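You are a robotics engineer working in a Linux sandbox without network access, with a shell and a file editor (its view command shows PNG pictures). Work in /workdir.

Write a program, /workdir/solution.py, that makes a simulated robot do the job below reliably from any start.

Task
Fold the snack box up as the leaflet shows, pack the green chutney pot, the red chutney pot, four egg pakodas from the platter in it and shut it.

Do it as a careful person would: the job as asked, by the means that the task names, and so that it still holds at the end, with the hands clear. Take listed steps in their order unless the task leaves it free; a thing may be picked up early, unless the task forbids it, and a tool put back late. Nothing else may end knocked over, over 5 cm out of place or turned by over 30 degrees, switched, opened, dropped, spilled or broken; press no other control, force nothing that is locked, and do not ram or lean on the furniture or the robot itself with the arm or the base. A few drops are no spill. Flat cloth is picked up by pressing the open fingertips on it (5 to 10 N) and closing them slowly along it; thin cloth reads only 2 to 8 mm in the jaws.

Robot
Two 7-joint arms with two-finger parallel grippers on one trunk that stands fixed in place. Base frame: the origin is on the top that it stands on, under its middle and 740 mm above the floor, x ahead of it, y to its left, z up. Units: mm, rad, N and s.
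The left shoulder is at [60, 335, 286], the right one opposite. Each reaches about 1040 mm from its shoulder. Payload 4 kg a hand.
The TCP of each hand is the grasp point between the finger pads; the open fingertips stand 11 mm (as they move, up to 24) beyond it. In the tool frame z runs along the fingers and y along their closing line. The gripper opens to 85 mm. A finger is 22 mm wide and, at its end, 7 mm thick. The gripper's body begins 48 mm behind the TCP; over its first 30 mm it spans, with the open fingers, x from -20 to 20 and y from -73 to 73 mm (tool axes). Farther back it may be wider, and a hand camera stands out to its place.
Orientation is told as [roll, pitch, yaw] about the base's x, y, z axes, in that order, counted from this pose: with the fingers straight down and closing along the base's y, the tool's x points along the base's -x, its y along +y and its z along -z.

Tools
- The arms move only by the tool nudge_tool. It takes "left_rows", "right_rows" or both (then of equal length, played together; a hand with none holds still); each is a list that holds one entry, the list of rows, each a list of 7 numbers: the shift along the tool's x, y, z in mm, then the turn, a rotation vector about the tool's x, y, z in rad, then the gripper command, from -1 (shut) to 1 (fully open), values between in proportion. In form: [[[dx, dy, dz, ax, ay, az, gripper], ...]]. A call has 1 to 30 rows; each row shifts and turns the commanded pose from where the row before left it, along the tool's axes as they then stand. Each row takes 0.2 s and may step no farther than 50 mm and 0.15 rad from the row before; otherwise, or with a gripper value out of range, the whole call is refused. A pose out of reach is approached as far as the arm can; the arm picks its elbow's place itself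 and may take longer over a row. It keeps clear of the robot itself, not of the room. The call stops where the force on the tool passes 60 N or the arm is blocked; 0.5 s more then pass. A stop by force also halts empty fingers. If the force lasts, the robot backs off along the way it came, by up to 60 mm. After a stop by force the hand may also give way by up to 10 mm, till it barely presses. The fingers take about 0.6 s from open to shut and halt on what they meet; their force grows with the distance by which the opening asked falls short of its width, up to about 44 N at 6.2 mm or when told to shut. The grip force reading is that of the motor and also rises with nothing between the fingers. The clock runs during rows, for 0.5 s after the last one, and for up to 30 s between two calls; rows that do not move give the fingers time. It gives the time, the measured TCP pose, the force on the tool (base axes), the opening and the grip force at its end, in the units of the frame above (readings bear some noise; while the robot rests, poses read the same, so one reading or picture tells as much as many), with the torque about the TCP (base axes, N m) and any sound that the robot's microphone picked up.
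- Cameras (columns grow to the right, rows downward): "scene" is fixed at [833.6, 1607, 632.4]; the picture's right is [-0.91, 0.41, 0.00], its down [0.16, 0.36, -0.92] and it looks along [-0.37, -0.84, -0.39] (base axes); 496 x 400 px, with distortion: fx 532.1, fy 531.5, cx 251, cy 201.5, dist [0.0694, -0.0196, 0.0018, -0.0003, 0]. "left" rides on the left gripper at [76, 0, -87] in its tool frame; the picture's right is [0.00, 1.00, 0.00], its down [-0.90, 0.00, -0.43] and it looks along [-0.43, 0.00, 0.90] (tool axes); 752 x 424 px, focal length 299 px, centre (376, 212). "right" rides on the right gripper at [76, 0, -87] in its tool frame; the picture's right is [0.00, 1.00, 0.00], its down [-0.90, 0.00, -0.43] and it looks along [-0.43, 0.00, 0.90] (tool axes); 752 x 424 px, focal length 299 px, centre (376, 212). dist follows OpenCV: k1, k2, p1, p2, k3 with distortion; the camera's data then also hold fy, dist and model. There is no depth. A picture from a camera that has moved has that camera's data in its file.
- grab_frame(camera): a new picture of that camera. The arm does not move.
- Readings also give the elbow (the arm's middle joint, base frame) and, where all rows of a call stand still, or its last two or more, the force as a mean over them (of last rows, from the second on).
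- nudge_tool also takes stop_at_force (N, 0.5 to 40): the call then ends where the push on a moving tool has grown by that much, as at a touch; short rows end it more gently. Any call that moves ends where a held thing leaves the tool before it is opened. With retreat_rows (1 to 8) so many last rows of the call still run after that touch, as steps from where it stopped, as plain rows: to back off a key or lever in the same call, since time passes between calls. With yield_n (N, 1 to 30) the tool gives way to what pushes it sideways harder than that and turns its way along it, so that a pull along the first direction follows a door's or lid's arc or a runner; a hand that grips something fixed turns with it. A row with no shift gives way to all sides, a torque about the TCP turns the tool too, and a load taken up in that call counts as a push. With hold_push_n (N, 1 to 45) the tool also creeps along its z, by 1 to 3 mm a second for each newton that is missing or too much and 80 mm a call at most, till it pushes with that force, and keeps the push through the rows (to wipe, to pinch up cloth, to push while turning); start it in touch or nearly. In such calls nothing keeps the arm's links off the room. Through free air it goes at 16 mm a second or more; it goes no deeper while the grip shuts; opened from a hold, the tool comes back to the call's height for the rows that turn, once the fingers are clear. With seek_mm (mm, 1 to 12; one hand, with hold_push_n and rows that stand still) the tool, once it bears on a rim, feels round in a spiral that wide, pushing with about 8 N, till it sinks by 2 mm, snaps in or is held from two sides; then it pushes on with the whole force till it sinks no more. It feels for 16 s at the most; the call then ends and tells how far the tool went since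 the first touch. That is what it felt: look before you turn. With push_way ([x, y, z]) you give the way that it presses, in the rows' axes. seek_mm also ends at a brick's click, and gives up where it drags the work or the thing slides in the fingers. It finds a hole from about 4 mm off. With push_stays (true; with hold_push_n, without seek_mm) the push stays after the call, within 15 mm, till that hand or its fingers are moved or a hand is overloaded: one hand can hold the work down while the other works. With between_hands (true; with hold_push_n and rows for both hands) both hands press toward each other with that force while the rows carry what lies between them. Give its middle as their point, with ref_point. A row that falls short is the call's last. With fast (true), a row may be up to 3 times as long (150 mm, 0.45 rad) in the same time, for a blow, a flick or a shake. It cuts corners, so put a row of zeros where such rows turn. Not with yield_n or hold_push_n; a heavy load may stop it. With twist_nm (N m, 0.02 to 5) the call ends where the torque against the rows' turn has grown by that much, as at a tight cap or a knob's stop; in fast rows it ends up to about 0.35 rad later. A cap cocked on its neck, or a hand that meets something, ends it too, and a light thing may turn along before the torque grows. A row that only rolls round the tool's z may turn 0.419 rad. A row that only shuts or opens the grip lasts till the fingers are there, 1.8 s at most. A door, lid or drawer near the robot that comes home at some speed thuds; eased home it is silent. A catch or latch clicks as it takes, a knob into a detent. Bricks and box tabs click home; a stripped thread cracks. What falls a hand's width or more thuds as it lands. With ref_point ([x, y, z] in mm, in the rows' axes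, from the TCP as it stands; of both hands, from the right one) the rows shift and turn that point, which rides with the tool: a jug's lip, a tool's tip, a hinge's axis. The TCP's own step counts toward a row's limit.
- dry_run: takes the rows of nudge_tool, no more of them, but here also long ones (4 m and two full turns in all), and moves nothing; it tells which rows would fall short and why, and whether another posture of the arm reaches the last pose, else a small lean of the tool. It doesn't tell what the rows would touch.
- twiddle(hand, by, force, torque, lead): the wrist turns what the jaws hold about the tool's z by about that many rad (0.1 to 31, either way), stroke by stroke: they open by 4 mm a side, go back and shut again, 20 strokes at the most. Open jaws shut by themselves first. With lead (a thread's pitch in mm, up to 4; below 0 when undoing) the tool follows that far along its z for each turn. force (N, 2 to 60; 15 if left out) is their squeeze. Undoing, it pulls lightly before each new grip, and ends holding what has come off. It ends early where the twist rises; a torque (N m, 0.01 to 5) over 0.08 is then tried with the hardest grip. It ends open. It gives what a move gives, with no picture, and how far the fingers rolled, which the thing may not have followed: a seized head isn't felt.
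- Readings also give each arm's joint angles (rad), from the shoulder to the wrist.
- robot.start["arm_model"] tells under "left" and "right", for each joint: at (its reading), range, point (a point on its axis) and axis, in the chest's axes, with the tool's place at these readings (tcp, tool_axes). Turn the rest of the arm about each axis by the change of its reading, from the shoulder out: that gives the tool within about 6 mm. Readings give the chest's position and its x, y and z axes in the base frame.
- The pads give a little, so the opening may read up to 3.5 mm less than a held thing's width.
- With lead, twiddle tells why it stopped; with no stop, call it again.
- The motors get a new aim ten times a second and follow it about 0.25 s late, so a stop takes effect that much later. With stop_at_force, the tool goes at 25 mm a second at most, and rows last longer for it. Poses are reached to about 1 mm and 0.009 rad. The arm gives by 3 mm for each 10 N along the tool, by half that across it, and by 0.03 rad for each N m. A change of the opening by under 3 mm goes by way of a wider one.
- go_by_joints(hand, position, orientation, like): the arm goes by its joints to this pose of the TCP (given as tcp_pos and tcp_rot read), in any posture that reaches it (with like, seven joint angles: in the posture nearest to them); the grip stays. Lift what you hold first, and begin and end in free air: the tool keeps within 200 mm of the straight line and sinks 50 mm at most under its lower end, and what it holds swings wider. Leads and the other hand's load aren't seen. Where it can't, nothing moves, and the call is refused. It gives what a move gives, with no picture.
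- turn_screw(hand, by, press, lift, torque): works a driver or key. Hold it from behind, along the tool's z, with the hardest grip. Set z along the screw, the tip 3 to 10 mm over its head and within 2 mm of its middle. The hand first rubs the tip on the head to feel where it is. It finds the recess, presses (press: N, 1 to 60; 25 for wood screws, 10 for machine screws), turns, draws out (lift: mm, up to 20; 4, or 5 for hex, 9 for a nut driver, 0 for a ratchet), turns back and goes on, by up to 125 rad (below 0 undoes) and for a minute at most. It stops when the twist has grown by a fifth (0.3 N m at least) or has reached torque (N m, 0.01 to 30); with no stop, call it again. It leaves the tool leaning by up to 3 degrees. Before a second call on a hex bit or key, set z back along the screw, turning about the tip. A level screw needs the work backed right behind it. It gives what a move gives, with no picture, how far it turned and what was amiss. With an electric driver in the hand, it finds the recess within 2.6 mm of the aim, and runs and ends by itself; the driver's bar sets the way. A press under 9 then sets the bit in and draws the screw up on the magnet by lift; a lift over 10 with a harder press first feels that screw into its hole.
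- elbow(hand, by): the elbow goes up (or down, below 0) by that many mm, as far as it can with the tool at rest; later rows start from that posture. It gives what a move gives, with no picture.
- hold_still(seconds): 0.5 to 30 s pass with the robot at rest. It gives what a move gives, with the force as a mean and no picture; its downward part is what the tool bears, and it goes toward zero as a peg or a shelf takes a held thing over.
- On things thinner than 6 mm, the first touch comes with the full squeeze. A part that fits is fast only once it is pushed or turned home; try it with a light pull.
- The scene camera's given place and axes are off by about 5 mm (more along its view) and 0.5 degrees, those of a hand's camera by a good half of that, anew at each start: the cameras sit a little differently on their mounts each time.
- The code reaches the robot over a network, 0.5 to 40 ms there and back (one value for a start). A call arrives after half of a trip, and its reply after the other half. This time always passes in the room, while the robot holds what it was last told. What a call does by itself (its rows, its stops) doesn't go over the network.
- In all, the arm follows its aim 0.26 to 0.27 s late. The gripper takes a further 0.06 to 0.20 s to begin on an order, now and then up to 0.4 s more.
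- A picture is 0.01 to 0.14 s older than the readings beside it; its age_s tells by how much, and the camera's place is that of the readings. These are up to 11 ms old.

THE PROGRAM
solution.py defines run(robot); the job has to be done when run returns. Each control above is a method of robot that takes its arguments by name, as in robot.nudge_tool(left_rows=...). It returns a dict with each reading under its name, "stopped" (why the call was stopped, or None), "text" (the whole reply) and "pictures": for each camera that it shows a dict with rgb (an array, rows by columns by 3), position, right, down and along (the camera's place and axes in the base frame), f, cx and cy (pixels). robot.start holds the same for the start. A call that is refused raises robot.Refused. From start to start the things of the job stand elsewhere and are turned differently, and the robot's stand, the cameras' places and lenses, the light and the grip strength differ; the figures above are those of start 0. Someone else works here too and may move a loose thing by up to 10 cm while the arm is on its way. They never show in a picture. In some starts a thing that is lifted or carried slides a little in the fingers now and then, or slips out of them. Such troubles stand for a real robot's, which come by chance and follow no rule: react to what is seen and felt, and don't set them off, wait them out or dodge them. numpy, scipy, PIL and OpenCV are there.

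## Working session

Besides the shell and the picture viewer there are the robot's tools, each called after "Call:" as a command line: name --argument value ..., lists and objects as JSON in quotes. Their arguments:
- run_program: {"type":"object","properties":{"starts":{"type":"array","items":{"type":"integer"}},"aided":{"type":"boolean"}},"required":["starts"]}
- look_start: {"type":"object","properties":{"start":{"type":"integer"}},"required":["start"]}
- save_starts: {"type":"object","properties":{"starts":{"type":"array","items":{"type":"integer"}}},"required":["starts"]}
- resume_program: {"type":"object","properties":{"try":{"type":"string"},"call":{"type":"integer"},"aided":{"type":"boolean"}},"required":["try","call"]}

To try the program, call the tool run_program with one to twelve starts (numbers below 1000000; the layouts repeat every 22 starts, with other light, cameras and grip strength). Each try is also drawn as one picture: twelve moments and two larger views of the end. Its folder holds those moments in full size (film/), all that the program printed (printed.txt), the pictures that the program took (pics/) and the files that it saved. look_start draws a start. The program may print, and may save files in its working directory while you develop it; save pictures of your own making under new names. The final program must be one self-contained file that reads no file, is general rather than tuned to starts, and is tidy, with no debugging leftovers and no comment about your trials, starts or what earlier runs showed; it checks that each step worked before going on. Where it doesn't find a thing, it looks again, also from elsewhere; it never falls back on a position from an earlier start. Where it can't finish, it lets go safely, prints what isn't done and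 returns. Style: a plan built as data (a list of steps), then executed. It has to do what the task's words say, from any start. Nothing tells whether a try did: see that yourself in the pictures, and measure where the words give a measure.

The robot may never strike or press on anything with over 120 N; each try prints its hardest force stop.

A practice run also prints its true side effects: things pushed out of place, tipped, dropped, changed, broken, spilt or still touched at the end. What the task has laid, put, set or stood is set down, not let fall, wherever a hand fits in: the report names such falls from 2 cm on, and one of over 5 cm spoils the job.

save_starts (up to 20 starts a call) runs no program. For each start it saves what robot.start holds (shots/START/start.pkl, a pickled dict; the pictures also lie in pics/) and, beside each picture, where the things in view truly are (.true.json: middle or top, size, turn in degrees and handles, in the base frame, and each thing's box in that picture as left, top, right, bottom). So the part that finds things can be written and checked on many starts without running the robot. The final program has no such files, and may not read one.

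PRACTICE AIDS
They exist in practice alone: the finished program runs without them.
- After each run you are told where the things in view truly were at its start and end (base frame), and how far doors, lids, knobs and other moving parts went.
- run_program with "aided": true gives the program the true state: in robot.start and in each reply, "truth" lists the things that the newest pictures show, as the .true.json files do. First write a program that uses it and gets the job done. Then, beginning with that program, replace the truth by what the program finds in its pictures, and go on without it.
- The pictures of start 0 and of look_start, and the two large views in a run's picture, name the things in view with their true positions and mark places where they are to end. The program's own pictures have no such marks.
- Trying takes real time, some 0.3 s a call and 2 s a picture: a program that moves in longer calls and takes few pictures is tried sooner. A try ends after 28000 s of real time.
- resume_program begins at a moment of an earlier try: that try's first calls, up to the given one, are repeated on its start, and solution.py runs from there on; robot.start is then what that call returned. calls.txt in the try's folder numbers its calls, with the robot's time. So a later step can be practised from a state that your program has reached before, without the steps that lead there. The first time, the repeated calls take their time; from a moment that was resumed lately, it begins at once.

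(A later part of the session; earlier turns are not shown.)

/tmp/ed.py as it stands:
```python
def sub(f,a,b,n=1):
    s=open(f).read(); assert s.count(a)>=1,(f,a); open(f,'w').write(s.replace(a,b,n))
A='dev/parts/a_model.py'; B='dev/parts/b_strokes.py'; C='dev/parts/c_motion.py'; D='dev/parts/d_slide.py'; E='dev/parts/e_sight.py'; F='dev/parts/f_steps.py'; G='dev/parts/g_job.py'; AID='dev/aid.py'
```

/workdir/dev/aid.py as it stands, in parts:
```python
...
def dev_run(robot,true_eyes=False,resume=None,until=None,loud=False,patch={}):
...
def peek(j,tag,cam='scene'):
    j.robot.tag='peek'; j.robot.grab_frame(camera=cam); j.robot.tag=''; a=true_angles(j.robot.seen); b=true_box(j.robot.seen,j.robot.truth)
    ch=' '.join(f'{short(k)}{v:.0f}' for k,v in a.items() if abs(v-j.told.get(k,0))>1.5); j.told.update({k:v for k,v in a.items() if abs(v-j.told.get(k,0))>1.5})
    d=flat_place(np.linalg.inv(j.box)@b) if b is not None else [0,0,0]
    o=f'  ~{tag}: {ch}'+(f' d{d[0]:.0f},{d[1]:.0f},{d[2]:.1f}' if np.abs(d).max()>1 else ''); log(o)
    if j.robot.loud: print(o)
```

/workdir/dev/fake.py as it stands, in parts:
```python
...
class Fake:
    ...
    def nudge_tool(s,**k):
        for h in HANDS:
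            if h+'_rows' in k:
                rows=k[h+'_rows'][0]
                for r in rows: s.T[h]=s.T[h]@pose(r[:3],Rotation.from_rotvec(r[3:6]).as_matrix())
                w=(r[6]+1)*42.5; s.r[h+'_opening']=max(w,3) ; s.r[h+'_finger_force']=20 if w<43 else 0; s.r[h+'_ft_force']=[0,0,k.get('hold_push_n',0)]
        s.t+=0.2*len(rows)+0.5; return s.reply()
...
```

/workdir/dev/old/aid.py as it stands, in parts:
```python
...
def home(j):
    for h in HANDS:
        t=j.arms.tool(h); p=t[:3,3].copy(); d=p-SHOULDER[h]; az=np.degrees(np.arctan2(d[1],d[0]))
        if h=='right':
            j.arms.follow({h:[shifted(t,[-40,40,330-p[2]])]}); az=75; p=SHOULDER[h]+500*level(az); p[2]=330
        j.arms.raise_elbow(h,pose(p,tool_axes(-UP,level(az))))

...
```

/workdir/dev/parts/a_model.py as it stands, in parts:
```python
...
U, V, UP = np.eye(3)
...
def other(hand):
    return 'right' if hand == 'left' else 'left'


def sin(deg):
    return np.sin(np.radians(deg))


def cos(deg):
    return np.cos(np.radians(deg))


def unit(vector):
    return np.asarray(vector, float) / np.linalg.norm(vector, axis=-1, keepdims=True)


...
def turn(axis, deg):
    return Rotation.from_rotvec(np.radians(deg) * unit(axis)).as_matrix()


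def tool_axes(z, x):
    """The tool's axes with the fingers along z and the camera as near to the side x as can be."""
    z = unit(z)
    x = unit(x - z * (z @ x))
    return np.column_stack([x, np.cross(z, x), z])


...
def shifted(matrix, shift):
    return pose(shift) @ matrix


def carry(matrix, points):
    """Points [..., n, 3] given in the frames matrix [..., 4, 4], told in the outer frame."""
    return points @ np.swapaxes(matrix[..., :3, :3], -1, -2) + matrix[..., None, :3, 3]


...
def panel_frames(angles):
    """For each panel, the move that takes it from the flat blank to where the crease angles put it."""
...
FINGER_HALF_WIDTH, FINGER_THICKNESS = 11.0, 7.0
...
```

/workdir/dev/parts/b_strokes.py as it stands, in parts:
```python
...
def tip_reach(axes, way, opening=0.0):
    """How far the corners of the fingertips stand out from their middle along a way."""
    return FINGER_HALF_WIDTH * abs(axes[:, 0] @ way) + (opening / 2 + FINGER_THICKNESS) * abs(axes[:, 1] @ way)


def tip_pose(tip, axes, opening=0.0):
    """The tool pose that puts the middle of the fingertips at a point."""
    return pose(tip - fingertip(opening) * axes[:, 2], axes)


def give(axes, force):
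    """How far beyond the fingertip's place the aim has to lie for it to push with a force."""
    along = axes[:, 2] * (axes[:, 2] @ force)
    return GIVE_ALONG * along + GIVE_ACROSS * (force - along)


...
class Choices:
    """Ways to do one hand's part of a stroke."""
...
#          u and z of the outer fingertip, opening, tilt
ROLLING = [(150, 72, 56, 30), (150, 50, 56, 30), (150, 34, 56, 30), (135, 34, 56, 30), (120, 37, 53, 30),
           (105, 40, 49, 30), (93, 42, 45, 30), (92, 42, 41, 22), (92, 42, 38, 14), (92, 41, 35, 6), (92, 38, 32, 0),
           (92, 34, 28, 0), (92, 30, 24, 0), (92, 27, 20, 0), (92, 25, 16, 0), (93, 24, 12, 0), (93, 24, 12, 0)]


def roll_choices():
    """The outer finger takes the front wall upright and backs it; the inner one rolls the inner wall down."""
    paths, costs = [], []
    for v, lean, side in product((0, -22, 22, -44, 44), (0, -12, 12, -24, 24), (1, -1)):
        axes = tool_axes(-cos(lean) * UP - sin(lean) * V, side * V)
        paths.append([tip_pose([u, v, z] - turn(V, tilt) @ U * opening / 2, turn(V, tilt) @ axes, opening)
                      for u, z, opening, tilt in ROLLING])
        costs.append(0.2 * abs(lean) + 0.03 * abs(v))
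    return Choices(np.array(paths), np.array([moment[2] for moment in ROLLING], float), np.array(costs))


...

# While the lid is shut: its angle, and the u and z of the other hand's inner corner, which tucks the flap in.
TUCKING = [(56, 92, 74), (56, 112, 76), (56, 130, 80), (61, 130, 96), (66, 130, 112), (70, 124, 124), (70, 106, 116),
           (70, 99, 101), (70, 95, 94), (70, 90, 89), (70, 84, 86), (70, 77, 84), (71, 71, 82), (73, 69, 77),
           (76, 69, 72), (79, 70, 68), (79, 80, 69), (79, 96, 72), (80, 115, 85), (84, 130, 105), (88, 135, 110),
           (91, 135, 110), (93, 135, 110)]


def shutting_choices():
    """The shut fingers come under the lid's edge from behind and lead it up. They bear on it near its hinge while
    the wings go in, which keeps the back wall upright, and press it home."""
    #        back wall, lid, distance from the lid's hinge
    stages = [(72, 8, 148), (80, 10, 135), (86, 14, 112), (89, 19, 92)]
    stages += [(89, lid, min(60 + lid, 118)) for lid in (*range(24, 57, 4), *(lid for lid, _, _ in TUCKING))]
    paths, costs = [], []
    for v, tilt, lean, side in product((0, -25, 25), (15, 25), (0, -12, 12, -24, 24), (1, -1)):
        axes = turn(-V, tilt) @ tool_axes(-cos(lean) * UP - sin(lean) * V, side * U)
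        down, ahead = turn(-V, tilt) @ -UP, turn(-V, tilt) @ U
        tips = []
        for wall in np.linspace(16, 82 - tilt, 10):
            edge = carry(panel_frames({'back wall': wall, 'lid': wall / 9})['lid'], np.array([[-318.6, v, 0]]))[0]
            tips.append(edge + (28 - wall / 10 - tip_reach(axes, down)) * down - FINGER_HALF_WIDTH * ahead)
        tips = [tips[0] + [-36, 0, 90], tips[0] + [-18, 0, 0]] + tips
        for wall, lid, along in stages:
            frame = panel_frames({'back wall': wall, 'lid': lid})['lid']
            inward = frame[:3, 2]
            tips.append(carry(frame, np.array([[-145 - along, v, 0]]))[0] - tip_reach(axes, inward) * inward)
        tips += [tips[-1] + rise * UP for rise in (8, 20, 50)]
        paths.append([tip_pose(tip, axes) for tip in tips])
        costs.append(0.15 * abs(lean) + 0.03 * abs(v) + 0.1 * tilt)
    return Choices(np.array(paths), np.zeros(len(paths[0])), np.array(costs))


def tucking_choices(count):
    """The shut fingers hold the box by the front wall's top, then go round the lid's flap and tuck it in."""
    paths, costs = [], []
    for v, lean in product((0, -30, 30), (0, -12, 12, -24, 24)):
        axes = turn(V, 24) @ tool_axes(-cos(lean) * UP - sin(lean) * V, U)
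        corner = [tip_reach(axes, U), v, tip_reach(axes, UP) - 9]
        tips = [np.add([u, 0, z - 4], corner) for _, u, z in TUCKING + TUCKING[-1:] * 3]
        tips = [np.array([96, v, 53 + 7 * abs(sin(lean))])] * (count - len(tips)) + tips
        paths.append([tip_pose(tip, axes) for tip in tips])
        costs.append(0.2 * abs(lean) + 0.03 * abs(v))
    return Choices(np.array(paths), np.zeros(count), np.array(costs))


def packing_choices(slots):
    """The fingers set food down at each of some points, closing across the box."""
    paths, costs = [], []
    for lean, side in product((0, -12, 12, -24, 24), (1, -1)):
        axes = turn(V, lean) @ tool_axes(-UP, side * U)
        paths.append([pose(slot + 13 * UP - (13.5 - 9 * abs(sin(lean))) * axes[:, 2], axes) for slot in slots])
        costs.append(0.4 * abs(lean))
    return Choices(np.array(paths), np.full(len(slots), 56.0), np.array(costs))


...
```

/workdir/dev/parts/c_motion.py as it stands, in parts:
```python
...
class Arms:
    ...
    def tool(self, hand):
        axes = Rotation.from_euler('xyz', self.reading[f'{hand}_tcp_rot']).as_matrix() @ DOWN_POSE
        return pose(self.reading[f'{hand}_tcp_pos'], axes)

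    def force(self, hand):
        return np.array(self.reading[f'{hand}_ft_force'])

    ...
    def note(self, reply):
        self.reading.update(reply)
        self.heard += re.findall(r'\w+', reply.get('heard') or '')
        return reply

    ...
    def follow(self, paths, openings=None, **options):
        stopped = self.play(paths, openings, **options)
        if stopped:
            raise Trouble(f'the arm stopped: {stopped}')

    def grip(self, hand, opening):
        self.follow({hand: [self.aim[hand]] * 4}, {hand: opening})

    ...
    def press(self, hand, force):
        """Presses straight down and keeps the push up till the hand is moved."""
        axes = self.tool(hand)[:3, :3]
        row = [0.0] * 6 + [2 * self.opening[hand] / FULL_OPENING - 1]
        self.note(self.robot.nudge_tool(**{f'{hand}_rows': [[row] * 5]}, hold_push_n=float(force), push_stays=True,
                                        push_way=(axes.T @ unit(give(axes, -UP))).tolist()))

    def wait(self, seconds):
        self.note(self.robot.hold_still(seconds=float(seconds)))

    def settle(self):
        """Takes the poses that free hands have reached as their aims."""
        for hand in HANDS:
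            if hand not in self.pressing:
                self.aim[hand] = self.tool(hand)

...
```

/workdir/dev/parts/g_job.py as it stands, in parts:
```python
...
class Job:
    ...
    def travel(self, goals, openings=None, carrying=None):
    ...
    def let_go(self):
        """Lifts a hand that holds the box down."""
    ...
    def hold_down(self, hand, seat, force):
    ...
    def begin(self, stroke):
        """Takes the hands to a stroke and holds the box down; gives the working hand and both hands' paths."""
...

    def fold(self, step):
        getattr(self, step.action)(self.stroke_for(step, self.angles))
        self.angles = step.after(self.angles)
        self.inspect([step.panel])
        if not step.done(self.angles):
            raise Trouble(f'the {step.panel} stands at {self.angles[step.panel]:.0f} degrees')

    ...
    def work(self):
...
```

Call:
resume_program --try "062_start4" --call 120 --aided true

```text
start 4: the program crashed; ended at 294 s after 22 calls; force stops 0; side effects: wj box front is still touched; wj box roll is still touched; wj box inner is still touched; picture: runs/063_start4/film.png
truly, at the start (base frame, mm): snack box middle [162.0, -58.0, 2.0], turned 170.0 degrees; green chutney pot middle [326.0, 332.0, 26.0], turned -70.0 degrees; snack box inside top [161.0, -60.0, 3.0], turned 170.0 degrees; red chutney pot middle [353.0, 259.0, 26.0], turned -70.0 degrees; egg pakoda middle [274.0, 230.0, 25.0], turned -40.0 degrees; egg pakoda middle [176.0, 278.0, 25.0], turned 110.0 degrees; egg pakoda middle [202.0, 204.0, 25.0], turned 180.0 degrees; egg pakoda middle [247.0, 304.0, 25.0], turned -110.0 degrees; snack box leaflet middle [448.0, -194.0, 133.0], turned -100.0 degrees; snack box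 left front ear middle [293.0, 38.0, 2.0], turned to -0.0 degrees (shut 90.0, open 0.0); snack box left side middle [273.0, -77.0, 2.0], turned to 0.0 degrees (shut 90.0, open 0.0); snack box front wall middle [182.0, 59.0, 2.0], turned to -0.0 degrees (shut 90.0, open 0.0); snack box wall top middle [187.0, 88.0, 2.0], turned to -0.0 degrees (shut 90.0, open 0.0); snack box inner wall middle [192.0, 117.0, 2.0], turned to -0.0 degrees (shut 90.0, open 0.0); snack box left back ear middle [253.0, -193.0, 2.0], turned to 0.0 degrees (shut 90.0, open 0.0); platter middle [266.0, 269.0, 6.0], turned -70.0 degrees
truly, at the end (base frame, mm): snack box middle [221.0, -150.0, 2.0], turned 169.0 degrees; snack box inside top [220.0, -151.0, 3.0], turned 169.0 degrees; egg pakoda middle [274.0, 230.0, 25.0], turned -40.0 degrees; egg pakoda middle [176.0, 278.0, 25.0], turned 110.0 degrees; egg pakoda middle [202.0, 204.0, 25.0], turned 180.0 degrees; egg pakoda middle [247.0, 304.0, 25.0], turned -110.0 degrees; snack box wall top middle [238.0, -63.0, 56.0], turned to 62.2 degrees (shut 90.0, open 0.0); snack box inner wall middle [237.0, -69.0, 32.0], turned to 110.9 degrees (shut 90.0, open 0.0); snack box front wall middle [239.0, -60.0, 28.0], turned to 89.7 degrees (shut 90.0, open 0.0); snack box right front ear middle [181.0, -52.0, 29.0], turned to 89.6 degrees (shut 90.0, open 0.0); snack box left front ear middle [295.0, -74.0, 29.0], turned to 89.6 degrees (shut 90.0, open 0.0); snack box left side middle [306.0, -167.0, 28.0], turned to 88.3 degrees (shut 90.0, open 0.0); snack box right side middle [135.0, -132.0, 29.0], turned to 88.3 degrees (shut 90.0, open 0.0); snack box leaflet middle [448.0, -194.0, 133.0], turned -100.0 degrees; snack box left back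 ear middle [305.0, -278.0, 28.0], turned to -44.5 degrees (shut 90.0, open 0.0); snack box back wall middle [197.0, -266.0, 2.0], turned to -0.4 degrees (shut 90.0, open 0.0)
truly, parts that move: snack box left front ear turns from 90 (shut) to 0 (open) degrees: -0 at the start, -78.9 to 142.2 on the way, 89.6 at the end; snack box left side turns from 90 (shut) to 0 (open) degrees: 0 at the start, 0 to 161.5 on the way, 88.3 at the end; snack box front wall turns from 90 (shut) to 0 (open) degrees: -0 at the start, -0 to 90.8 on the way, 89.7 at the end; snack box wall top turns from 90 (shut) to 0 (open) degrees: -0 at the start, -0.1 to 62.2 on the way, 62.2 at the end; snack box inner wall turns from 90 (shut) to 0 (open) degrees: -0 at the start, -0 to 146.2 on the way, 110.9 at the end; snack box left back ear turns from 90 (shut) to 0 (open) degrees: 0 at the start, -78.8 to 0.3 on the way, -44.5 at the end; snack box right front ear turns from 90 (shut) to 0 (open) degrees: -0 at the start, -78.9 to 142.4 on the way, 89.6 at the end; snack box right side turns from 90 (shut) to 0 (open) degrees: 0 at the start, 0 to 161.4 on the way, 88.3 at the end
7,22,88 F-0,-1,-1 w56 g0 de55 
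#127 t278 nudg4 | R -46,-30,6 F-1,-0,6 w0 g13 de94 
#128 t279 nudg5 | R -46,-30,5 F-2,3,25 w0 g13 de92 
#129 t281 nudg7 | L 73,21,54 F2,-1,1 w45 g1 de52 | R -46,-30,5 F-1,4,24 w0 g14 de92 
  ~7: wt7 iw78 fw90 rfe90 lw86 lfe90 lbe-44 rw86 rbe-45
#131 t284 nudg4 | L 80,21,43 F1,-1,0 w33 g1 de175 | R -46,-31,5 F-3,3,28 w0 g13 de92 stopped in row 4 (left hand): the held thing left the tool; the commanded pose is now the measured one
#132 t284 nudg1 | L 76,21,40 F3,-0,4 w33 g2 de179 | R -46,-31,5 F-3,3,25 w0 g13 de93 
  ~11: wt11 iw116
#134 t286 nudg3 | L 82,21,33 F2,-1,10 w23 g9 de177 | R -46,-31,5 F-2,2,24 w0 g13 de94 
  ~14: wt18 iw128
#136 t287 nudg3 | L 83,21,30 F-5,2,9 w20 g20 de176 | R -46,-31,5 F-2,3,24 w0 g13 de94 
  ~17: wt28
#138 t289 nudg3 | R -44,-35,77 F-0,-1,-0 w0 g18 de102 
#139 t290 nudg3 | R 88,-62,84 F-0,-0,-0 w0 g19 de113 
#140 t291 elbo0 | R 86,-62,83 F-0,-0,1 w0 g19 de61 
#141 t292 nudg3 | R 88,-65,62 F-0,1,5 w0 g13 de80 
#142 t294 nudg5 | R 88,-66,61 F-2,1,6 w0 g13 de83 stopped in row 5 (left hand): the held thing left the tool; the commanded pose is now the measured one
roll the inner wall down till its tabs click: the holding hand finds nothing to press on
 [t294, 486s]
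Traceback (most recent call last):
  File "solution.py", line 32, in run
    if robot.start['clock']<500: dev_run(robot,true_eyes=True,resume=('062_start4',120),until='roll',loud=True,patch=dict(lock=lock,recover=lambda j,s:1/0))
                                 ~~~~~~~^^^^^^^^^^^^^^^^^^^^^^^^^^^^^^^^^^^^^^^^^^^^^^^^^^^^^^^^^^^^^^^^^^^^^^^^^^^^^^^^^^^^^^^^^^^^^^^^^^^^^^^^^^^^^^^^^^^^
  File "<string>", line 109, in dev_run
  File "/tmp/built_1000.py", line 1724, in run
    job.work()
    ~~~~~~~~^^
  File "/tmp/built_1000.py", line 1709, in work
    if not (self.failures and self.recover(step)):
                              ~~~~~~~~~~~~^^^^^^
  File "solution.py", line 32, in <lambda>
    if robot.start['clock']<500: dev_run(robot,true_eyes=True,resume=('062_start4',120),until='roll',loud=True,patch=dict(lock=lock,recover=lambda j,s:1/0))
                                                                                                                                                       ~^~
ZeroDivisionError: division by zero
```

Call:
resume_program --try "062_start3" --call 477 --aided true

```text
start 3: the program crashed; ended at 880 s after 26 calls; force stops 1, the hardest at 60 N; side effects: wj box lid is still touched; picture: runs/064_start3/film.png
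truly, at the start (base frame, mm): snack box middle [247.0, 432.0, 2.0], turned 161.0 degrees; green chutney pot middle [433.0, 700.0, 26.0], turned 19.0 degrees; snack box inside top [247.0, 430.0, 3.0], turned 161.0 degrees; red chutney pot middle [506.0, 726.0, 26.0], turned 19.0 degrees; egg pakoda middle [534.0, 647.0, 25.0], turned 49.0 degrees; egg pakoda middle [461.0, 621.0, 25.0], turned -21.0 degrees; egg pakoda middle [560.0, 576.0, 25.0], turned -91.0 degrees; egg pakoda middle [486.0, 550.0, 25.0], turned -161.0 degrees; platter middle [496.0, 640.0, 6.0], turned 19.0 degrees; snack box inner wall middle [306.0, 600.0, 2.0], turned to 0.0 degrees (shut 90.0, open 0.0); snack box left front ear middle [393.0, 506.0, 2.0], turned to -0.0 degrees (shut 90.0, open 0.0); snack box wall top middle [296.0, 572.0, 2.0], turned to -0.0 degrees (shut 90.0, open 0.0); snack box front wall middle [286.0, 544.0, 2.0], turned to -0.0 degrees (shut 90.0, open 0.0); snack box leaflet middle [353.0, 54.0, 133.0], turned -139.0 degrees; snack box right front ear middle [179.0, 580.0, 2.0], turned to -0.0 degrees (shut 90.0, open 0.0); snack box left side middle [354.0, 395.0, 2.0], turned to 0.0 degrees (shut 90.0, open 0.0)
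truly, at the end (base frame, mm): snack box middle [288.0, 469.0, 2.0], turned 31.0 degrees; snack box lid middle [284.0, 475.0, 56.0], turned to 91.0 degrees (shut 90.0, open 0.0); snack box wall top middle [334.0, 393.0, 55.0], turned to 78.2 degrees (shut 90.0, open 0.0); snack box lid flap middle [341.0, 382.0, 61.0], turned to -7.5 degrees (shut 90.0, open 0.0); snack box front wall middle [336.0, 390.0, 28.0], turned to 89.5 degrees (shut 90.0, open 0.0); snack box left lid wing middle [216.0, 428.0, 35.0], turned to 87.9 degrees (shut 90.0, open 0.0); snack box right lid wing middle [356.0, 514.0, 35.0], turned to 89.9 degrees (shut 90.0, open 0.0); snack box left side middle [214.0, 423.0, 28.0], turned to 89.1 degrees (shut 90.0, open 0.0); snack box right side middle [362.0, 514.0, 28.0], turned to 89.1 degrees (shut 90.0, open 0.0); snack box back wall middle [240.0, 548.0, 28.0], turned to 87.9 degrees (shut 90.0, open 0.0); snack box leaflet middle [357.0, 45.0, 133.0], turned -141.0 degrees; platter middle [498.0, 640.0, 6.0], turned 20.0 degrees
truly, parts that move: snack box inner wall turns from 90 (shut) to 0 (open) degrees: 0 at the start, 0 to 151.3 on the way, 100.8 at the end; snack box left front ear turns from 90 (shut) to 0 (open) degrees: -0 at the start, -78.6 to 148.6 on the way, 89.6 at the end; snack box wall top turns from 90 (shut) to 0 (open) degrees: -0 at the start, -0 to 92.1 on the way, 78.2 at the end; snack box front wall turns from 90 (shut) to 0 (open) degrees: -0 at the start, -0 to 94.7 on the way, 89.5 at the end; snack box right front ear turns from 90 (shut) to 0 (open) degrees: -0 at the start, -78.4 to 148.2 on the way, 89.6 at the end; snack box left side turns from 90 (shut) to 0 (open) degrees: 0 at the start, 0 to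 161 on the way, 89.1 at the end; snack box left lid wing turns from 90 (shut) to 0 (open) degrees: 0 at the start, 0 to 144.1 on the way, 87.9 at the end; snack box lid turns from 90 (shut) to 0 (open) degrees: 0 at the start, -1.2 to 91 on the way, 91 at the end
 w18 g0 de59 | R 188,412,255 F0,1,0 w50 g0 de106 
#479 t856 nudg6 | L -344,-2,130 F-0,-0,-0 w0 g30 de155 | R 97,-32,79 F-0,-1,0 w0 g34 de69 
#480 t858 elbo0 | L -343,-1,129 F-0,0,1 w0 g30 de43 
#483 t859 nudg3 | R 95,-30,55 F1,-2,5 w0 g32 de71 
#484 t861 nudg5 | R 95,-29,55 F1,-4,20 w0 g31 de73 
#485 t867 nudg28 | L 3,0,125 F-1,1,0 w0 g32 de56 | R 96,-28,54 F0,-4,20 w0 g32 de72 
  ~56: wt78 l54 fw90 iw101 lf50 rwg90 lwg87 lw89 bw90 d1,0,0.0
#487 t868 nudg1 | R 100,-29,60 F0,0,-0 w0 g34 de69 
#488 t870 nudg11 | L 17,0,100 F-0,-1,1 w0 g32 de67 | R 136,-30,117 F1,0,-0 w0 g34 de74 
  ~(70, 124, 124): l68 rw89 d1,0,0.1
#490 t872 nudg4 | L 17,1,100 F-0,-0,0 w0 g32 de67 | R 111,-31,93 F1,0,0 w0 g32 de69 
  ~(70, 99, 101): lf59 d1,0,0.1
#492 t873 nudg2 | L 17,0,100 F-0,-1,-1 w0 g30 de67 | R 102,-30,81 F0,1,1 w0 g32 de67 
  ~(70, 90, 89): l73 lf74
#494 t874 nudg2 | L 17,1,100 F0,-0,1 w0 g30 de67 | R 88,-30,75 F0,-0,1 w0 g33 de63 
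  ~(70, 77, 84): l76 d-15,2,-1.4
#496 t876 nudg2 | L 19,-0,95 F-0,-0,-0 w0 g31 de69 | R 80,-31,68 F1,-1,0 w0 g34 de62 
  ~(73, 69, 77): l78 d-20,2,-2.4
#498 t876 nudg2 | L 22,-0,86 F-1,1,-1 w0 g32 de71 | R 82,-31,59 F2,-0,0 w0 g34 de63 
  ~(79, 70, 68): lf70 l82 d-20,2,-2.7
#500 t878 nudg5 | L 23,-0,82 F0,-0,1 w0 g32 de73 | R 127,-31,77 F-0,0,0 w0 g34 de77 
  ~(80, 115, 85): lf56 d-20,2,-2.7
#502 t880 nudg6 | L 25,-1,63 F-3,-2,13 w0 g32 de81 | R 144,-31,102 F0,-0,-0 w0 g34 de76 
  ~(93, 135, 110): l91 lf-8 d-20,2,-2.7
 [t880, 1417s]
Traceback (most recent call last):
  File "solution.py", line 33, in run
    else: dev_run(robot,true_eyes=True,resume=('062_start3',477),loud=True,patch=dict(shut=shut))
          ~~~~~~~^^^^^^^^^^^^^^^^^^^^^^^^^^^^^^^^^^^^^^^^^^^^^^^^^^^^^^^^^^^^^^^^^^^^^^^^^^^^^^^^
  File "<string>", line 109, in dev_run
  File "/tmp/built_1000.py", line 1724, in run
    job.work()
    ~~~~~~~~^^
  File "/tmp/built_1000.py", line 1712, in work
    (self.fold if isinstance(step, Fold) else self.pack)(step)
    ~~~~~~~~~~~~~~~~~~~~~~~~~~~~~~~~~~~~~~~~~~~~~~~~~~~~^^^^^^
  File "/tmp/built_1000.py", line 1592, in fold
    getattr(self, step.action)(self.stroke_for(step, self.angles))
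    ~~~~~~~~~~~~~~~~~~~~~~~~~~^^^^^^^^^^^^^^^^^^^^^^^^^^^^^^^^^^^^
  File "solution.py", line 29, in shut
    raise KeyError
KeyError
```

```bash
cd /workdir; python - <<'E'
exec(open('/tmp/ed.py').read())
s=open(B).read()
i=s.index("TUCKING = ["); j=s.index("def shutting_choices")
s=s[:i]+'''TUCKING = [(56, 104, 76), (56, 124, 74), (62, 132, 80), (68, 128, 88), (70, 112, 86), (70, 105, 78), (70, 100, 73),
           (70, 94, 70), (70, 87, 68), (71, 81, 67), (72, 75, 66), (74, 75, 62), (77, 75, 61), (81, 75, 61),
           (81, 78, 68), (81, 92, 70), (81, 108, 72), (83, 128, 80), (87, 140, 92), (91, 140, 94), (93, 140, 94)]


'''+s[j:]
s=s.replace("np.add([u, 0, z - 4], corner)","np.add([u, 0, z], corner)")
i=s.index("ROLLING = ["); j=s.index("def roll_choices")
s=s[:i]+'''ROLLING = [(150, 72, 56, 30), (150, 50, 56, 30), (150, 34, 56, 30), (135, 34, 56, 30), (120, 37, 53, 30),
           (105, 40, 49, 30), (93, 42, 47, 30), (92, 41, 46, 22), (92, 38, 45, 14), (92, 34, 42, 6), (92, 29, 39, 0),
           (92, 24, 35, 0), (92, 20, 30, 0), (92, 17, 24, 0), (92, 15, 18, 0), (93, 14, 12, 0), (93, 14, 7, 0),
           (93, 14, 7, 0)]


'''+s[j:]
open(B,'w').write(s)
sub(C,"""        self.note(self.robot.nudge_tool(**{f'{hand}_rows': [[row] * 5]}, hold_push_n=float(force), push_stays=True,
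                                        push_way=(axes.T @ unit(give(axes, -UP))).tolist()))
""","""        for _ in range(4):
            reply = self.note(self.robot.nudge_tool(
                **{f'{hand}_rows': [[row] * 5]}, hold_push_n=float(force), push_stays=True,
                push_way=(axes.T @ unit(give(axes, -UP))).tolist()))
            if 'left the tool' not in (reply['stopped'] or ''):
                return
""")
E
cat > solution.py <<'E'
exec(open('/workdir/dev/aid.py').read())
def lock(self, stroke):
    arms = self.arms
    fork, path, holds = self.begin(stroke)
    presser = other(fork)
    arms.heard.clear()
    for a,b in ((0,11),(11,14),(14,18)):
        arms.follow({fork: path[a:b]}, {fork: stroke.work.openings[a:b]}); peek(self,b)
    self.let_go()
    self.travel({presser: shifted(holds[-1], 22 * UP)})
    self.hold_down(presser, holds[-1], 37); peek(self,'press')
    for opening,dz in ((6,0),(6,-4),(6,-8),(12,-8),(5,-8)):
        if arms.heard.count('click') < 2:
            arms.follow({fork:[shifted(path[-1],dz*UP)]*3},{fork:opening}); peek(self,(opening,dz))
    raise SystemExit
def shut(self, stroke):
    arms = self.arms
    pusher, path, tucks = self.begin(stroke)
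    tucker, handover = other(pusher), len(path) - len(TUCKING) - 3
    arms.follow({pusher: path[:handover]})
    del arms.pressing[tucker]
    arms.settle()
    arms.follow({tucker: [shifted(arms.tool(tucker), 24 * UP)]})
    arms.settle()
    for a,b in ((0,7),(7,9),(9,11),(11,14),(14,17),(17,21)):
        arms.follow({pusher: path[handover+a:handover+b], tucker: tucks[handover+a:handover+b]}, stride=12); peek(self,TUCKING[b-1])
    arms.wait(stroke.dwell)
    arms.follow({pusher: path[-3:]}); arms.wait(10)
def run(robot):
    try:
        if robot.start['clock']<500: dev_run(robot,true_eyes=True,resume=('062_start4',120),until='roll',loud=True,patch=dict(lock=lock,recover=lambda j,s:sys.exit()))
        else: dev_run(robot,true_eyes=True,resume=('062_start3',477),loud=True,patch=dict(shut=shut,recover=lambda j,s:sys.exit()))
    except SystemExit: pass
E
```

```text
(no output)
```

Call:
resume_program --try "062_start3" --call 477 --aided true

```text
start 3: the program ran to its end; ended at 901 s after 27 calls; force stops 0; side effects: none; picture: runs/065_start3/film.png
truly, at the start (base frame, mm): snack box middle [247.0, 432.0, 2.0], turned 161.0 degrees; green chutney pot middle [433.0, 700.0, 26.0], turned 19.0 degrees; snack box inside top [247.0, 430.0, 3.0], turned 161.0 degrees; red chutney pot middle [506.0, 726.0, 26.0], turned 19.0 degrees; egg pakoda middle [534.0, 647.0, 25.0], turned 49.0 degrees; egg pakoda middle [461.0, 621.0, 25.0], turned -21.0 degrees; egg pakoda middle [560.0, 576.0, 25.0], turned -91.0 degrees; egg pakoda middle [486.0, 550.0, 25.0], turned -161.0 degrees; platter middle [496.0, 640.0, 6.0], turned 19.0 degrees; snack box inner wall middle [306.0, 600.0, 2.0], turned to 0.0 degrees (shut 90.0, open 0.0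); snack box left front ear middle [393.0, 506.0, 2.0], turned to -0.0 degrees (shut 90.0, open 0.0); snack box wall top middle [296.0, 572.0, 2.0], turned to -0.0 degrees (shut 90.0, open 0.0); snack box front wall middle [286.0, 544.0, 2.0], turned to -0.0 degrees (shut 90.0, open 0.0); snack box leaflet middle [353.0, 54.0, 133.0], turned -139.0 degrees; snack box right front ear middle [179.0, 580.0, 2.0], turned to -0.0 degrees (shut 90.0, open 0.0); snack box left side middle [354.0, 395.0, 2.0], turned to 0.0 degrees (shut 90.0, open 0.0)
truly, at the end (base frame, mm): snack box middle [298.0, 455.0, 2.0], turned 33.0 degrees; green chutney pot middle [237.0, 483.0, 17.0], turned -37.0 degrees; snack box inside top [297.0, 456.0, 3.0], turned 33.0 degrees; red chutney pot middle [298.0, 514.0, 17.0], turned -107.0 degrees; egg pakoda middle [270.0, 435.0, 16.0], turned -10.0 degrees; egg pakoda middle [324.0, 474.0, 16.0], turned -87.0 degrees; egg pakoda middle [289.0, 401.0, 16.0], turned -148.0 degrees; egg pakoda middle [352.0, 433.0, 16.0], turned 130.0 degrees; snack box lid flap middle [252.0, 526.0, 232.0], turned to 3.5 degrees (shut 90.0, open 0.0); snack box left lid wing middle [180.0, 483.0, 125.0], turned to 85.3 degrees (shut 90.0, open 0.0); snack box lid middle [239.0, 546.0, 126.0], turned to 53.6 degrees (shut 90.0, open 0.0); snack box left side middle [224.0, 408.0, 28.0], turned to 89.2 degrees (shut 90.0, open 0.0); snack box wall top middle [345.0, 380.0, 55.0], turned to 78.2 degrees (shut 90.0, open 0.0); snack box right lid wing middle [320.0, 573.0, 125.0], turned to 89.8 degrees (shut 90.0, open 0.0); snack box inner wall middle [343.0, 383.0, 30.0], turned to 100.8 degrees (shut 90.0, open 0.0); snack box front wall middle [347.0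, 377.0, 28.0], turned to 89.6 degrees (shut 90.0, open 0.0)
truly, parts that move: snack box inner wall turns from 90 (shut) to 0 (open) degrees: 0 at the start, 0 to 100.8 on the way, 100.8 at the end; snack box left front ear turns from 90 (shut) to 0 (open) degrees: -0 at the start, -0 to 89.6 on the way, 89.6 at the end; snack box wall top turns from 90 (shut) to 0 (open) degrees: -0 at the start, -0 to 78.3 on the way, 78.2 at the end; snack box front wall turns from 90 (shut) to 0 (open) degrees: -0 at the start, -0 to 90.1 on the way, 89.6 at the end; snack box right front ear turns from 90 (shut) to 0 (open) degrees: -0 at the start, -0 to -0 on the way, -0 at the end; snack box left side turns from 90 (shut) to 0 (open) degrees: 0 at the start, 0 to 89.2 on the way, 89.2 at the end; snack box lid flap turns from 90 (shut) to 0 (open) degrees: 50.2 at the start, -16.6 to 78 on the way, 3.5 at the end; snack box left lid wing turns from 90 (shut) to 0 (open) degrees: 85.1 at the start, 85.1 to 87.9 on the way, 85.3 at the end
#1 t853 hold0 | L 82,711,157 F1,-1,0 w18 g0 de59 | R 188,412,255 F0,1,0 w50 g0 de106 
#479 t856 nudg6 | L -344,-1,129 F-0,-0,-0 w0 g30 de151 | R 97,-33,80 F-0,-1,0 w0 g34 de70 
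#480 t858 elbo0 | L -344,-1,129 F-0,0,1 w0 g30 de56 
#483 t859 nudg3 | R 94,-29,55 F-0,-2,6 w0 g32 de69 
#484 t860 nudg5 | R 95,-29,55 F2,-6,20 w0 g32 de71 
#485 t867 nudg28 | L 4,0,126 F-1,0,0 w0 g30 de63 | R 96,-28,54 F2,-5,21 w0 g32 de72 
#486 t868 nudg1 | R 101,-27,61 F-0,0,-0 w0 g34 de68 
#487 t871 nudg12 | L 17,1,99 F-0,0,1 w0 g32 de72 | R 110,-32,68 F-0,0,0 w0 g34 de73 
  ~(70, 100, 73): l68 lf50 wt78 fw90 rwg90 lwg87 rw89 lw89 bw90
#489 t872 nudg2 | L 15,1,101 F-3,-1,5 w0 g32 de73 | R 101,-31,61 F3,1,0 w0 g32 de67 
  ~(70, 87, 68): lf66 d1,0,0.2
#491 t873 nudg2 | L 15,2,101 F-7,-1,16 w0 g31 de73 | R 94,-31,56 F10,-2,-0 w0 g32 de68 
  ~(72, 75, 66): lf78
#493 t874 nudg3 | L 14,2,95 F-18,-5,40 w0 g32 de70 | R 100,-30,53 F21,-10,0 w0 g32 de69 
  ~(81, 75, 61): l75 lf63 bw86 d1,1,-0.0
#495 t876 nudg5 | L 23,-0,81 F-2,1,2 w0 g32 de85 | R 118,-31,67 F2,-0,1 w0 g32 de70 
  ~(81, 108, 72): l82 lf-4 bw88 d-1,2,-1.5
#497 t878 nudg6 | L 26,0,63 F1,0,19 w0 g32 de88 | R 149,-31,89 F-0,1,0 w0 g33 de80 
  ~(93, 140, 94): l89 bw89 d-2,2,-1.5
#499 t887 hold0 | L 25,0,62 F0,-0,16 w0 g32 de92 | R 149,-31,89 F0,-1,-0 w0 g34 de81 
#500 t888 nudg3 | L 27,-0,108 F1,-0,0 w0 g32 de74 
#501 t898 hold0 | L 27,-0,107 F1,-1,0 w0 g31 de73 | R 149,-32,89 F-0,-1,-1 w0 g34 de80 
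#502 t901 nudg8 | L -329,185,154 F0,0,0 w0 g30 de3 | R 30,-117,240 F-0,0,-2 w0 g34 de69 
shut the lid with its flaps inside: the lid stands at 54 degrees
 [t901, 124s]
```

Call:
resume_program --try "062_start4" --call 120 --aided true

```text
start 4: the program ran to its end; ended at 297 s after 24 calls; force stops 0; side effects: wj box front is still touched; wj box roll is still touched; wj box inner is still touched; picture: runs/066_start4/film.png
truly, at the start (base frame, mm): snack box middle [162.0, -58.0, 2.0], turned 170.0 degrees; green chutney pot middle [326.0, 332.0, 26.0], turned -70.0 degrees; snack box inside top [161.0, -60.0, 3.0], turned 170.0 degrees; red chutney pot middle [353.0, 259.0, 26.0], turned -70.0 degrees; egg pakoda middle [274.0, 230.0, 25.0], turned -40.0 degrees; egg pakoda middle [176.0, 278.0, 25.0], turned 110.0 degrees; egg pakoda middle [202.0, 204.0, 25.0], turned 180.0 degrees; egg pakoda middle [247.0, 304.0, 25.0], turned -110.0 degrees; snack box leaflet middle [448.0, -194.0, 133.0], turned -100.0 degrees; snack box left front ear middle [293.0, 38.0, 2.0], turned to -0.0 degrees (shut 90.0, open 0.0); snack box left side middle [273.0, -77.0, 2.0], turned to 0.0 degrees (shut 90.0, open 0.0); snack box front wall middle [182.0, 59.0, 2.0], turned to -0.0 degrees (shut 90.0, open 0.0); snack box wall top middle [187.0, 88.0, 2.0], turned to -0.0 degrees (shut 90.0, open 0.0); snack box inner wall middle [192.0, 117.0, 2.0], turned to -0.0 degrees (shut 90.0, open 0.0); snack box left back ear middle [253.0, -193.0, 2.0], turned to 0.0 degrees (shut 90.0, open 0.0); platter middle [266.0, 269.0, 6.0], turned -70.0 degrees
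truly, at the end (base frame, mm): snack box middle [222.0, -153.0, 9.0], turned 170.0 degrees; green chutney pot middle [326.0, 332.0, 26.0], turned -70.0 degrees; snack box inside top [222.0, -155.0, 10.0], turned 170.0 degrees; red chutney pot middle [353.0, 259.0, 26.0], turned -70.0 degrees; egg pakoda middle [274.0, 230.0, 25.0], turned -40.0 degrees; egg pakoda middle [176.0, 278.0, 25.0], turned 110.0 degrees; egg pakoda middle [202.0, 204.0, 25.0], turned 180.0 degrees; egg pakoda middle [247.0, 304.0, 25.0], turned -110.0 degrees; snack box wall top middle [238.0, -62.0, 55.0], turned to 80.6 degrees (shut 90.0, open 0.0); snack box inner wall middle [237.0, -67.0, 30.0], turned to 99.8 degrees (shut 90.0, open 0.0); snack box front wall middle [238.0, -61.0, 28.0], turned to 89.6 degrees (shut 90.0, open 0.0); snack box right front ear middle [181.0, -54.0, 29.0], turned to 89.6 degrees (shut 90.0, open 0.0); snack box left front ear middle [295.0, -74.0, 29.0], turned to 89.6 degrees (shut 90.0, open 0.0); snack box left side middle [308.0, -166.0, 35.0], turned to 88.8 degrees (shut 90.0, open 0.0); snack box right side middle [137.0, -136.0, 36.0], turned to 88.8 degrees (shut 90.0, open 0.0); snack box leaflet middle [448.0, -194.0, 133.0], turned -100.0 degrees
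truly, parts that move: snack box left front ear turns from 90 (shut) to 0 (open) degrees: -0 at the start, -0 to 90 on the way, 89.6 at the end; snack box left side turns from 90 (shut) to 0 (open) degrees: 0 at the start, 0 to 88.8 on the way, 88.8 at the end; snack box front wall turns from 90 (shut) to 0 (open) degrees: -0 at the start, -0 to 90.5 on the way, 89.6 at the end; snack box wall top turns from 90 (shut) to 0 (open) degrees: -0 at the start, -0 to 80.6 on the way, 80.6 at the end; snack box inner wall turns from 90 (shut) to 0 (open) degrees: -0 at the start, -0 to 128.6 on the way, 99.8 at the end; snack box left back ear turns from 90 (shut) to 0 (open) degrees: 0 at the start, -44.5 to 0 on the way, -44.5 at the end; snack box left lid wing turns from 90 (shut) to 0 (open) degrees: 0.4 at the start, 0.4 to 0.4 on the way, 0.4 at the end; snack box right front ear turns from 90 (shut) to 0 (open) degrees: 84.4 at the start, 84.4 to 90 on the way, 89.6 at the end
#1 t270 hold0 | L 241,-106,199 F-1,-0,-0 w0 g18 de31 | R 346,-293,143 F-0,0,0 w50 g0 de148 
#122 t272 elbo0 | R -114,-153,143 F1,1,0 w50 g0 de51 
#123 t275 nudg8 | L 128,22,89 F0,-0,-1 w56 g0 de110 | R -46,-32,75 F0,0,-0 w0 g19 de71 
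#124 t277 elbo0 | L 127,22,88 F-0,0,0 w56 g0 de48 
#127 t278 nudg4 | R -45,-31,6 F-1,-0,6 w0 g13 de94 
#128 t280 nudg5 | R -45,-31,5 F-0,1,24 w0 g13 de92 
#129 t285 nudg11 | L 73,21,40 F5,2,4 w40 g3 de219 | R -45,-31,5 F0,2,24 w0 g14 de92  left hand out of reach, approached as far as the arm can: row 11 (row 11: the arm would meet the robot's body; short by 6.0 mm and 0.105 rad
  ~11: iw108 wt10 fw90 rfe90 lw86 lfe90 lbe-44 rw86 rbe-45
#131 t286 nudg3 | L 80,20,29 F7,-1,8 w26 g7 de217 | R -45,-31,5 F-1,2,24 w0 g13 de92 
  ~14: wt15 iw129
#133 t287 nudg4 | L 83,20,26 F-4,-1,8 w20 g19 de214 | R -45,-31,5 F-1,3,23 w0 g13 de92 
  ~18: wt30 iw127
#135 t289 nudg3 | R -44,-35,77 F-1,-0,-0 w0 g19 de102 
#136 t290 nudg3 | R 87,-61,82 F-0,0,-0 w0 g19 de113 
#137 t292 elbo0 | R 87,-61,82 F-0,0,0 w0 g18 de24 
#138 t293 nudg3 | R 88,-65,61 F1,1,4 w0 g13 de40 
#139 t295 nudg5 | R 91,-66,60 F0,8,36 w0 g13 de42 
  ~press: wt63 iw116 rw88 d-2,-3,1.8
#141 t296 nudg3 | L 87,19,21 F2,-3,2 w10 g8 de220 | R 89,-66,59 F-2,8,32 w0 g14 de41  left hand out of reach, approached as far as the arm can: row 1 (row 1: the arm would meet the robot's body; short by 6.0 mm and 0.087 rad)
  ~(6, 0): wt80 iw101 lw89 bw-3 d-2,-3,1.3
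#143 t297 nudg3 | L 87,19,19 F2,-2,8 w10 g8 de219 | R 89,-67,58 F-2,6,35 w0 g14 de41  heard: click, click
  ~(6, -4):  d-2,-3,1.4
 [t297, 78s]
```

```bash
cd /workdir; python - <<'E'
exec(open('/tmp/ed.py').read())
s=open(B).read()
i=s.index("# While the lid is shut"); j=s.index("def packing_choices")
s=s[:i]+'''# While the lid is shut: its angle, and the u and z of the other hand's inner corner, which tucks the flap in.
TUCKING = [(56, 100, 70), (56, 132, 68), (66, 132, 64), (76, 130, 64), (76, 116, 64), (68, 74, 64), (75, 74, 64),
           (82, 75, 63), (82, 92, 64), (82, 112, 68), (85, 130, 76), (89, 135, 80), (91, 135, 80), (93, 135, 80)]
TUCK_FROM, TUCK_TO = 4, 5


def lid_point(wall, lid, along, v=0.0):
    """A point on the lid's outer face at a distance from its hinge, and the way into the face."""
    frame = panel_frames({'back wall': wall, 'lid': lid})['lid']
    return carry(frame, np.array([[-145 - along, v, 0]]))[0], frame[:3, 2]


def shutting_choices():
    """The shut fingers come under the lid's edge from behind and lead it up. They bear on it near its hinge while
    the wings go in, which keeps the back wall upright, and press it home."""
    #        back wall, lid, distance from the lid's hinge
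    stages = [(72, 8, 148), (80, 10, 135), (86, 14, 112), (89, 19, 92)]
    stages += [(89, lid, min(60 + lid, 118)) for lid in (*range(24, 57, 4), *(lid for lid, _, _ in TUCKING))]
    paths, costs = [], []
    for v, tilt, lean, side in product((0, -25, 25), (15, 25), (0, -12, 12, -24, 24), (1, -1)):
        axes = turn(-V, tilt) @ tool_axes(-cos(lean) * UP - sin(lean) * V, side * U)
        down, ahead = turn(-V, tilt) @ -UP, turn(-V, tilt) @ U
        tips = [lid_point(wall, wall / 9, 173.6, v)[0] + (28 - wall / 10 - tip_reach(axes, down)) * down
                - FINGER_HALF_WIDTH * ahead for wall in np.linspace(16, 82 - tilt, 10)]
        tips = [tips[0] + [-36, 0, 90], tips[0] + [-18, 0, 0]] + tips
        for stage in stages:
            point, inward = lid_point(*stage, v)
            tips.append(point - tip_reach(axes, inward) * inward)
        tips += [tips[-1] + rise * UP for rise in (8, 20, 50)]
        paths.append([tip_pose(tip, axes) for tip in tips])
        costs.append(0.15 * abs(lean) + 0.03 * abs(v) + 0.1 * tilt)
    return Choices(np.array(paths), np.zeros(len(paths[0])), np.array(costs))


def tucking_choices(count):
    """The shut fingers hold the box by the front wall's top, then push the edge of the lid's flap in over it."""
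    paths, costs = [], []
    for v, lean in product((0, -30, 30), (0, -12, 12, -24, 24)):
        axes = turn(V, 12) @ tool_axes(-cos(lean) * UP - sin(lean) * V, U)
        corner = [tip_reach(axes, U), v, tip_reach(axes, UP) - 4.6]
        tips = [np.add([u, 0, z], corner) for _, u, z in TUCKING + TUCKING[-1:] * 3]
        tips = [np.array([92, v, 56 + 7 * abs(sin(lean))])] * (count - len(tips)) + tips
        paths.append([tip_pose(tip, axes) for tip in tips])
        costs.append(0.2 * abs(lean) + 0.03 * abs(v))
    return Choices(np.array(paths), np.zeros(count), np.array(costs))


'''+s[j:]
open(B,'w').write(s)
s=open(G).read()
i=s.index("    def lock(self"); j=s.index("    def fold(self")
s=s[:i]+'''    def lock(self, stroke):
        """Rolls the inner wall down and presses on its top, while the fingers that pinch it draw it into its slots."""
        arms = self.arms
        fork, path, holds = self.begin(stroke)
        presser = other(fork)
        arms.heard.clear()
        arms.follow({fork: path}, {fork: stroke.work.openings})
        self.let_go()
        self.travel({presser: shifted(holds[-1], 22 * UP)})
        self.hold_down(presser, holds[-1], 36)
        for opening, depth in ((6, 0), (6, 4), (6, 8), (13, 3), (5, 3), (5, 8), (13, 3), (0, 3), (13, 3)):
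            if arms.heard.count('click') < 2:
                arms.follow({fork: [shifted(path[-1], -depth * UP)] * 3}, {fork: opening})
        arms.grip(fork, 34)
        self.let_go()
        arms.follow({fork: [shifted(path[-1], rise * UP) for rise in (20, 66)]})

    def shut(self, stroke):
        """Leads the lid over and presses it home; the other hand holds the box, then tucks the flap in."""
        arms = self.arms
        pusher, path, tucks = self.begin(stroke)
        tucker, handover = other(pusher), len(path) - len(TUCKING) - 3
        arms.follow({pusher: path[:handover]})
        del arms.pressing[tucker]
        arms.settle()
        arms.follow({tucker: [shifted(arms.tool(tucker), 24 * UP)]})
        arms.settle()
        path, tucks = path[handover:], tucks[handover:]
        arms.follow({pusher: path[:TUCK_FROM + 1], tucker: tucks[:TUCK_FROM + 1]}, stride=15)
        self.tuck(pusher, path[TUCK_FROM], tucks[TUCK_FROM], tucks[TUCK_TO])
        arms.follow({pusher: path[TUCK_TO + 1:-3], tucker: tucks[TUCK_TO + 1:-3]}, stride=10)
        arms.wait(stroke.dwell)
        arms.follow({pusher: path[-3:]})

    def tuck(self, pusher, bearing, start, end):
        """Pushes the flap's edge in. It sticks to the fingers and so lifts the lid; the hand on the lid gives way,
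        but bears on it enough to keep the box from sliding."""
        arms, lid = self.arms, TUCKING[TUCK_FROM][0]
        origin, inward = lid_point(89, lid, 118)
        for tool in np.linspace(start, end, 13)[1:]:
            push = -arms.force(pusher) @ self.box[:3, :3] @ inward
            lid -= 0.25 * max(push - 4, 0)
            shift = self.box[:3, :3] @ (lid_point(89, lid, 118)[0] - origin)
            arms.follow({pusher: [shifted(bearing, shift)], other(pusher): [tool]})

'''+s[j:]
open(G,'w').write(s)
E
cat > solution.py <<'E'
exec(open('/workdir/dev/aid.py').read())
T0_=Job.tuck
def tuck(j,*a):
    peek(j,'before'); T0_(j,*a); peek(j,'after')
def run(robot):
    try:
        dev_run(robot,true_eyes=True,resume=('062_start3',477),loud=True,patch=dict(tuck=tuck,recover=lambda j,s:sys.exit()))
    except SystemExit: pass
E
```

```text
(no output)
```

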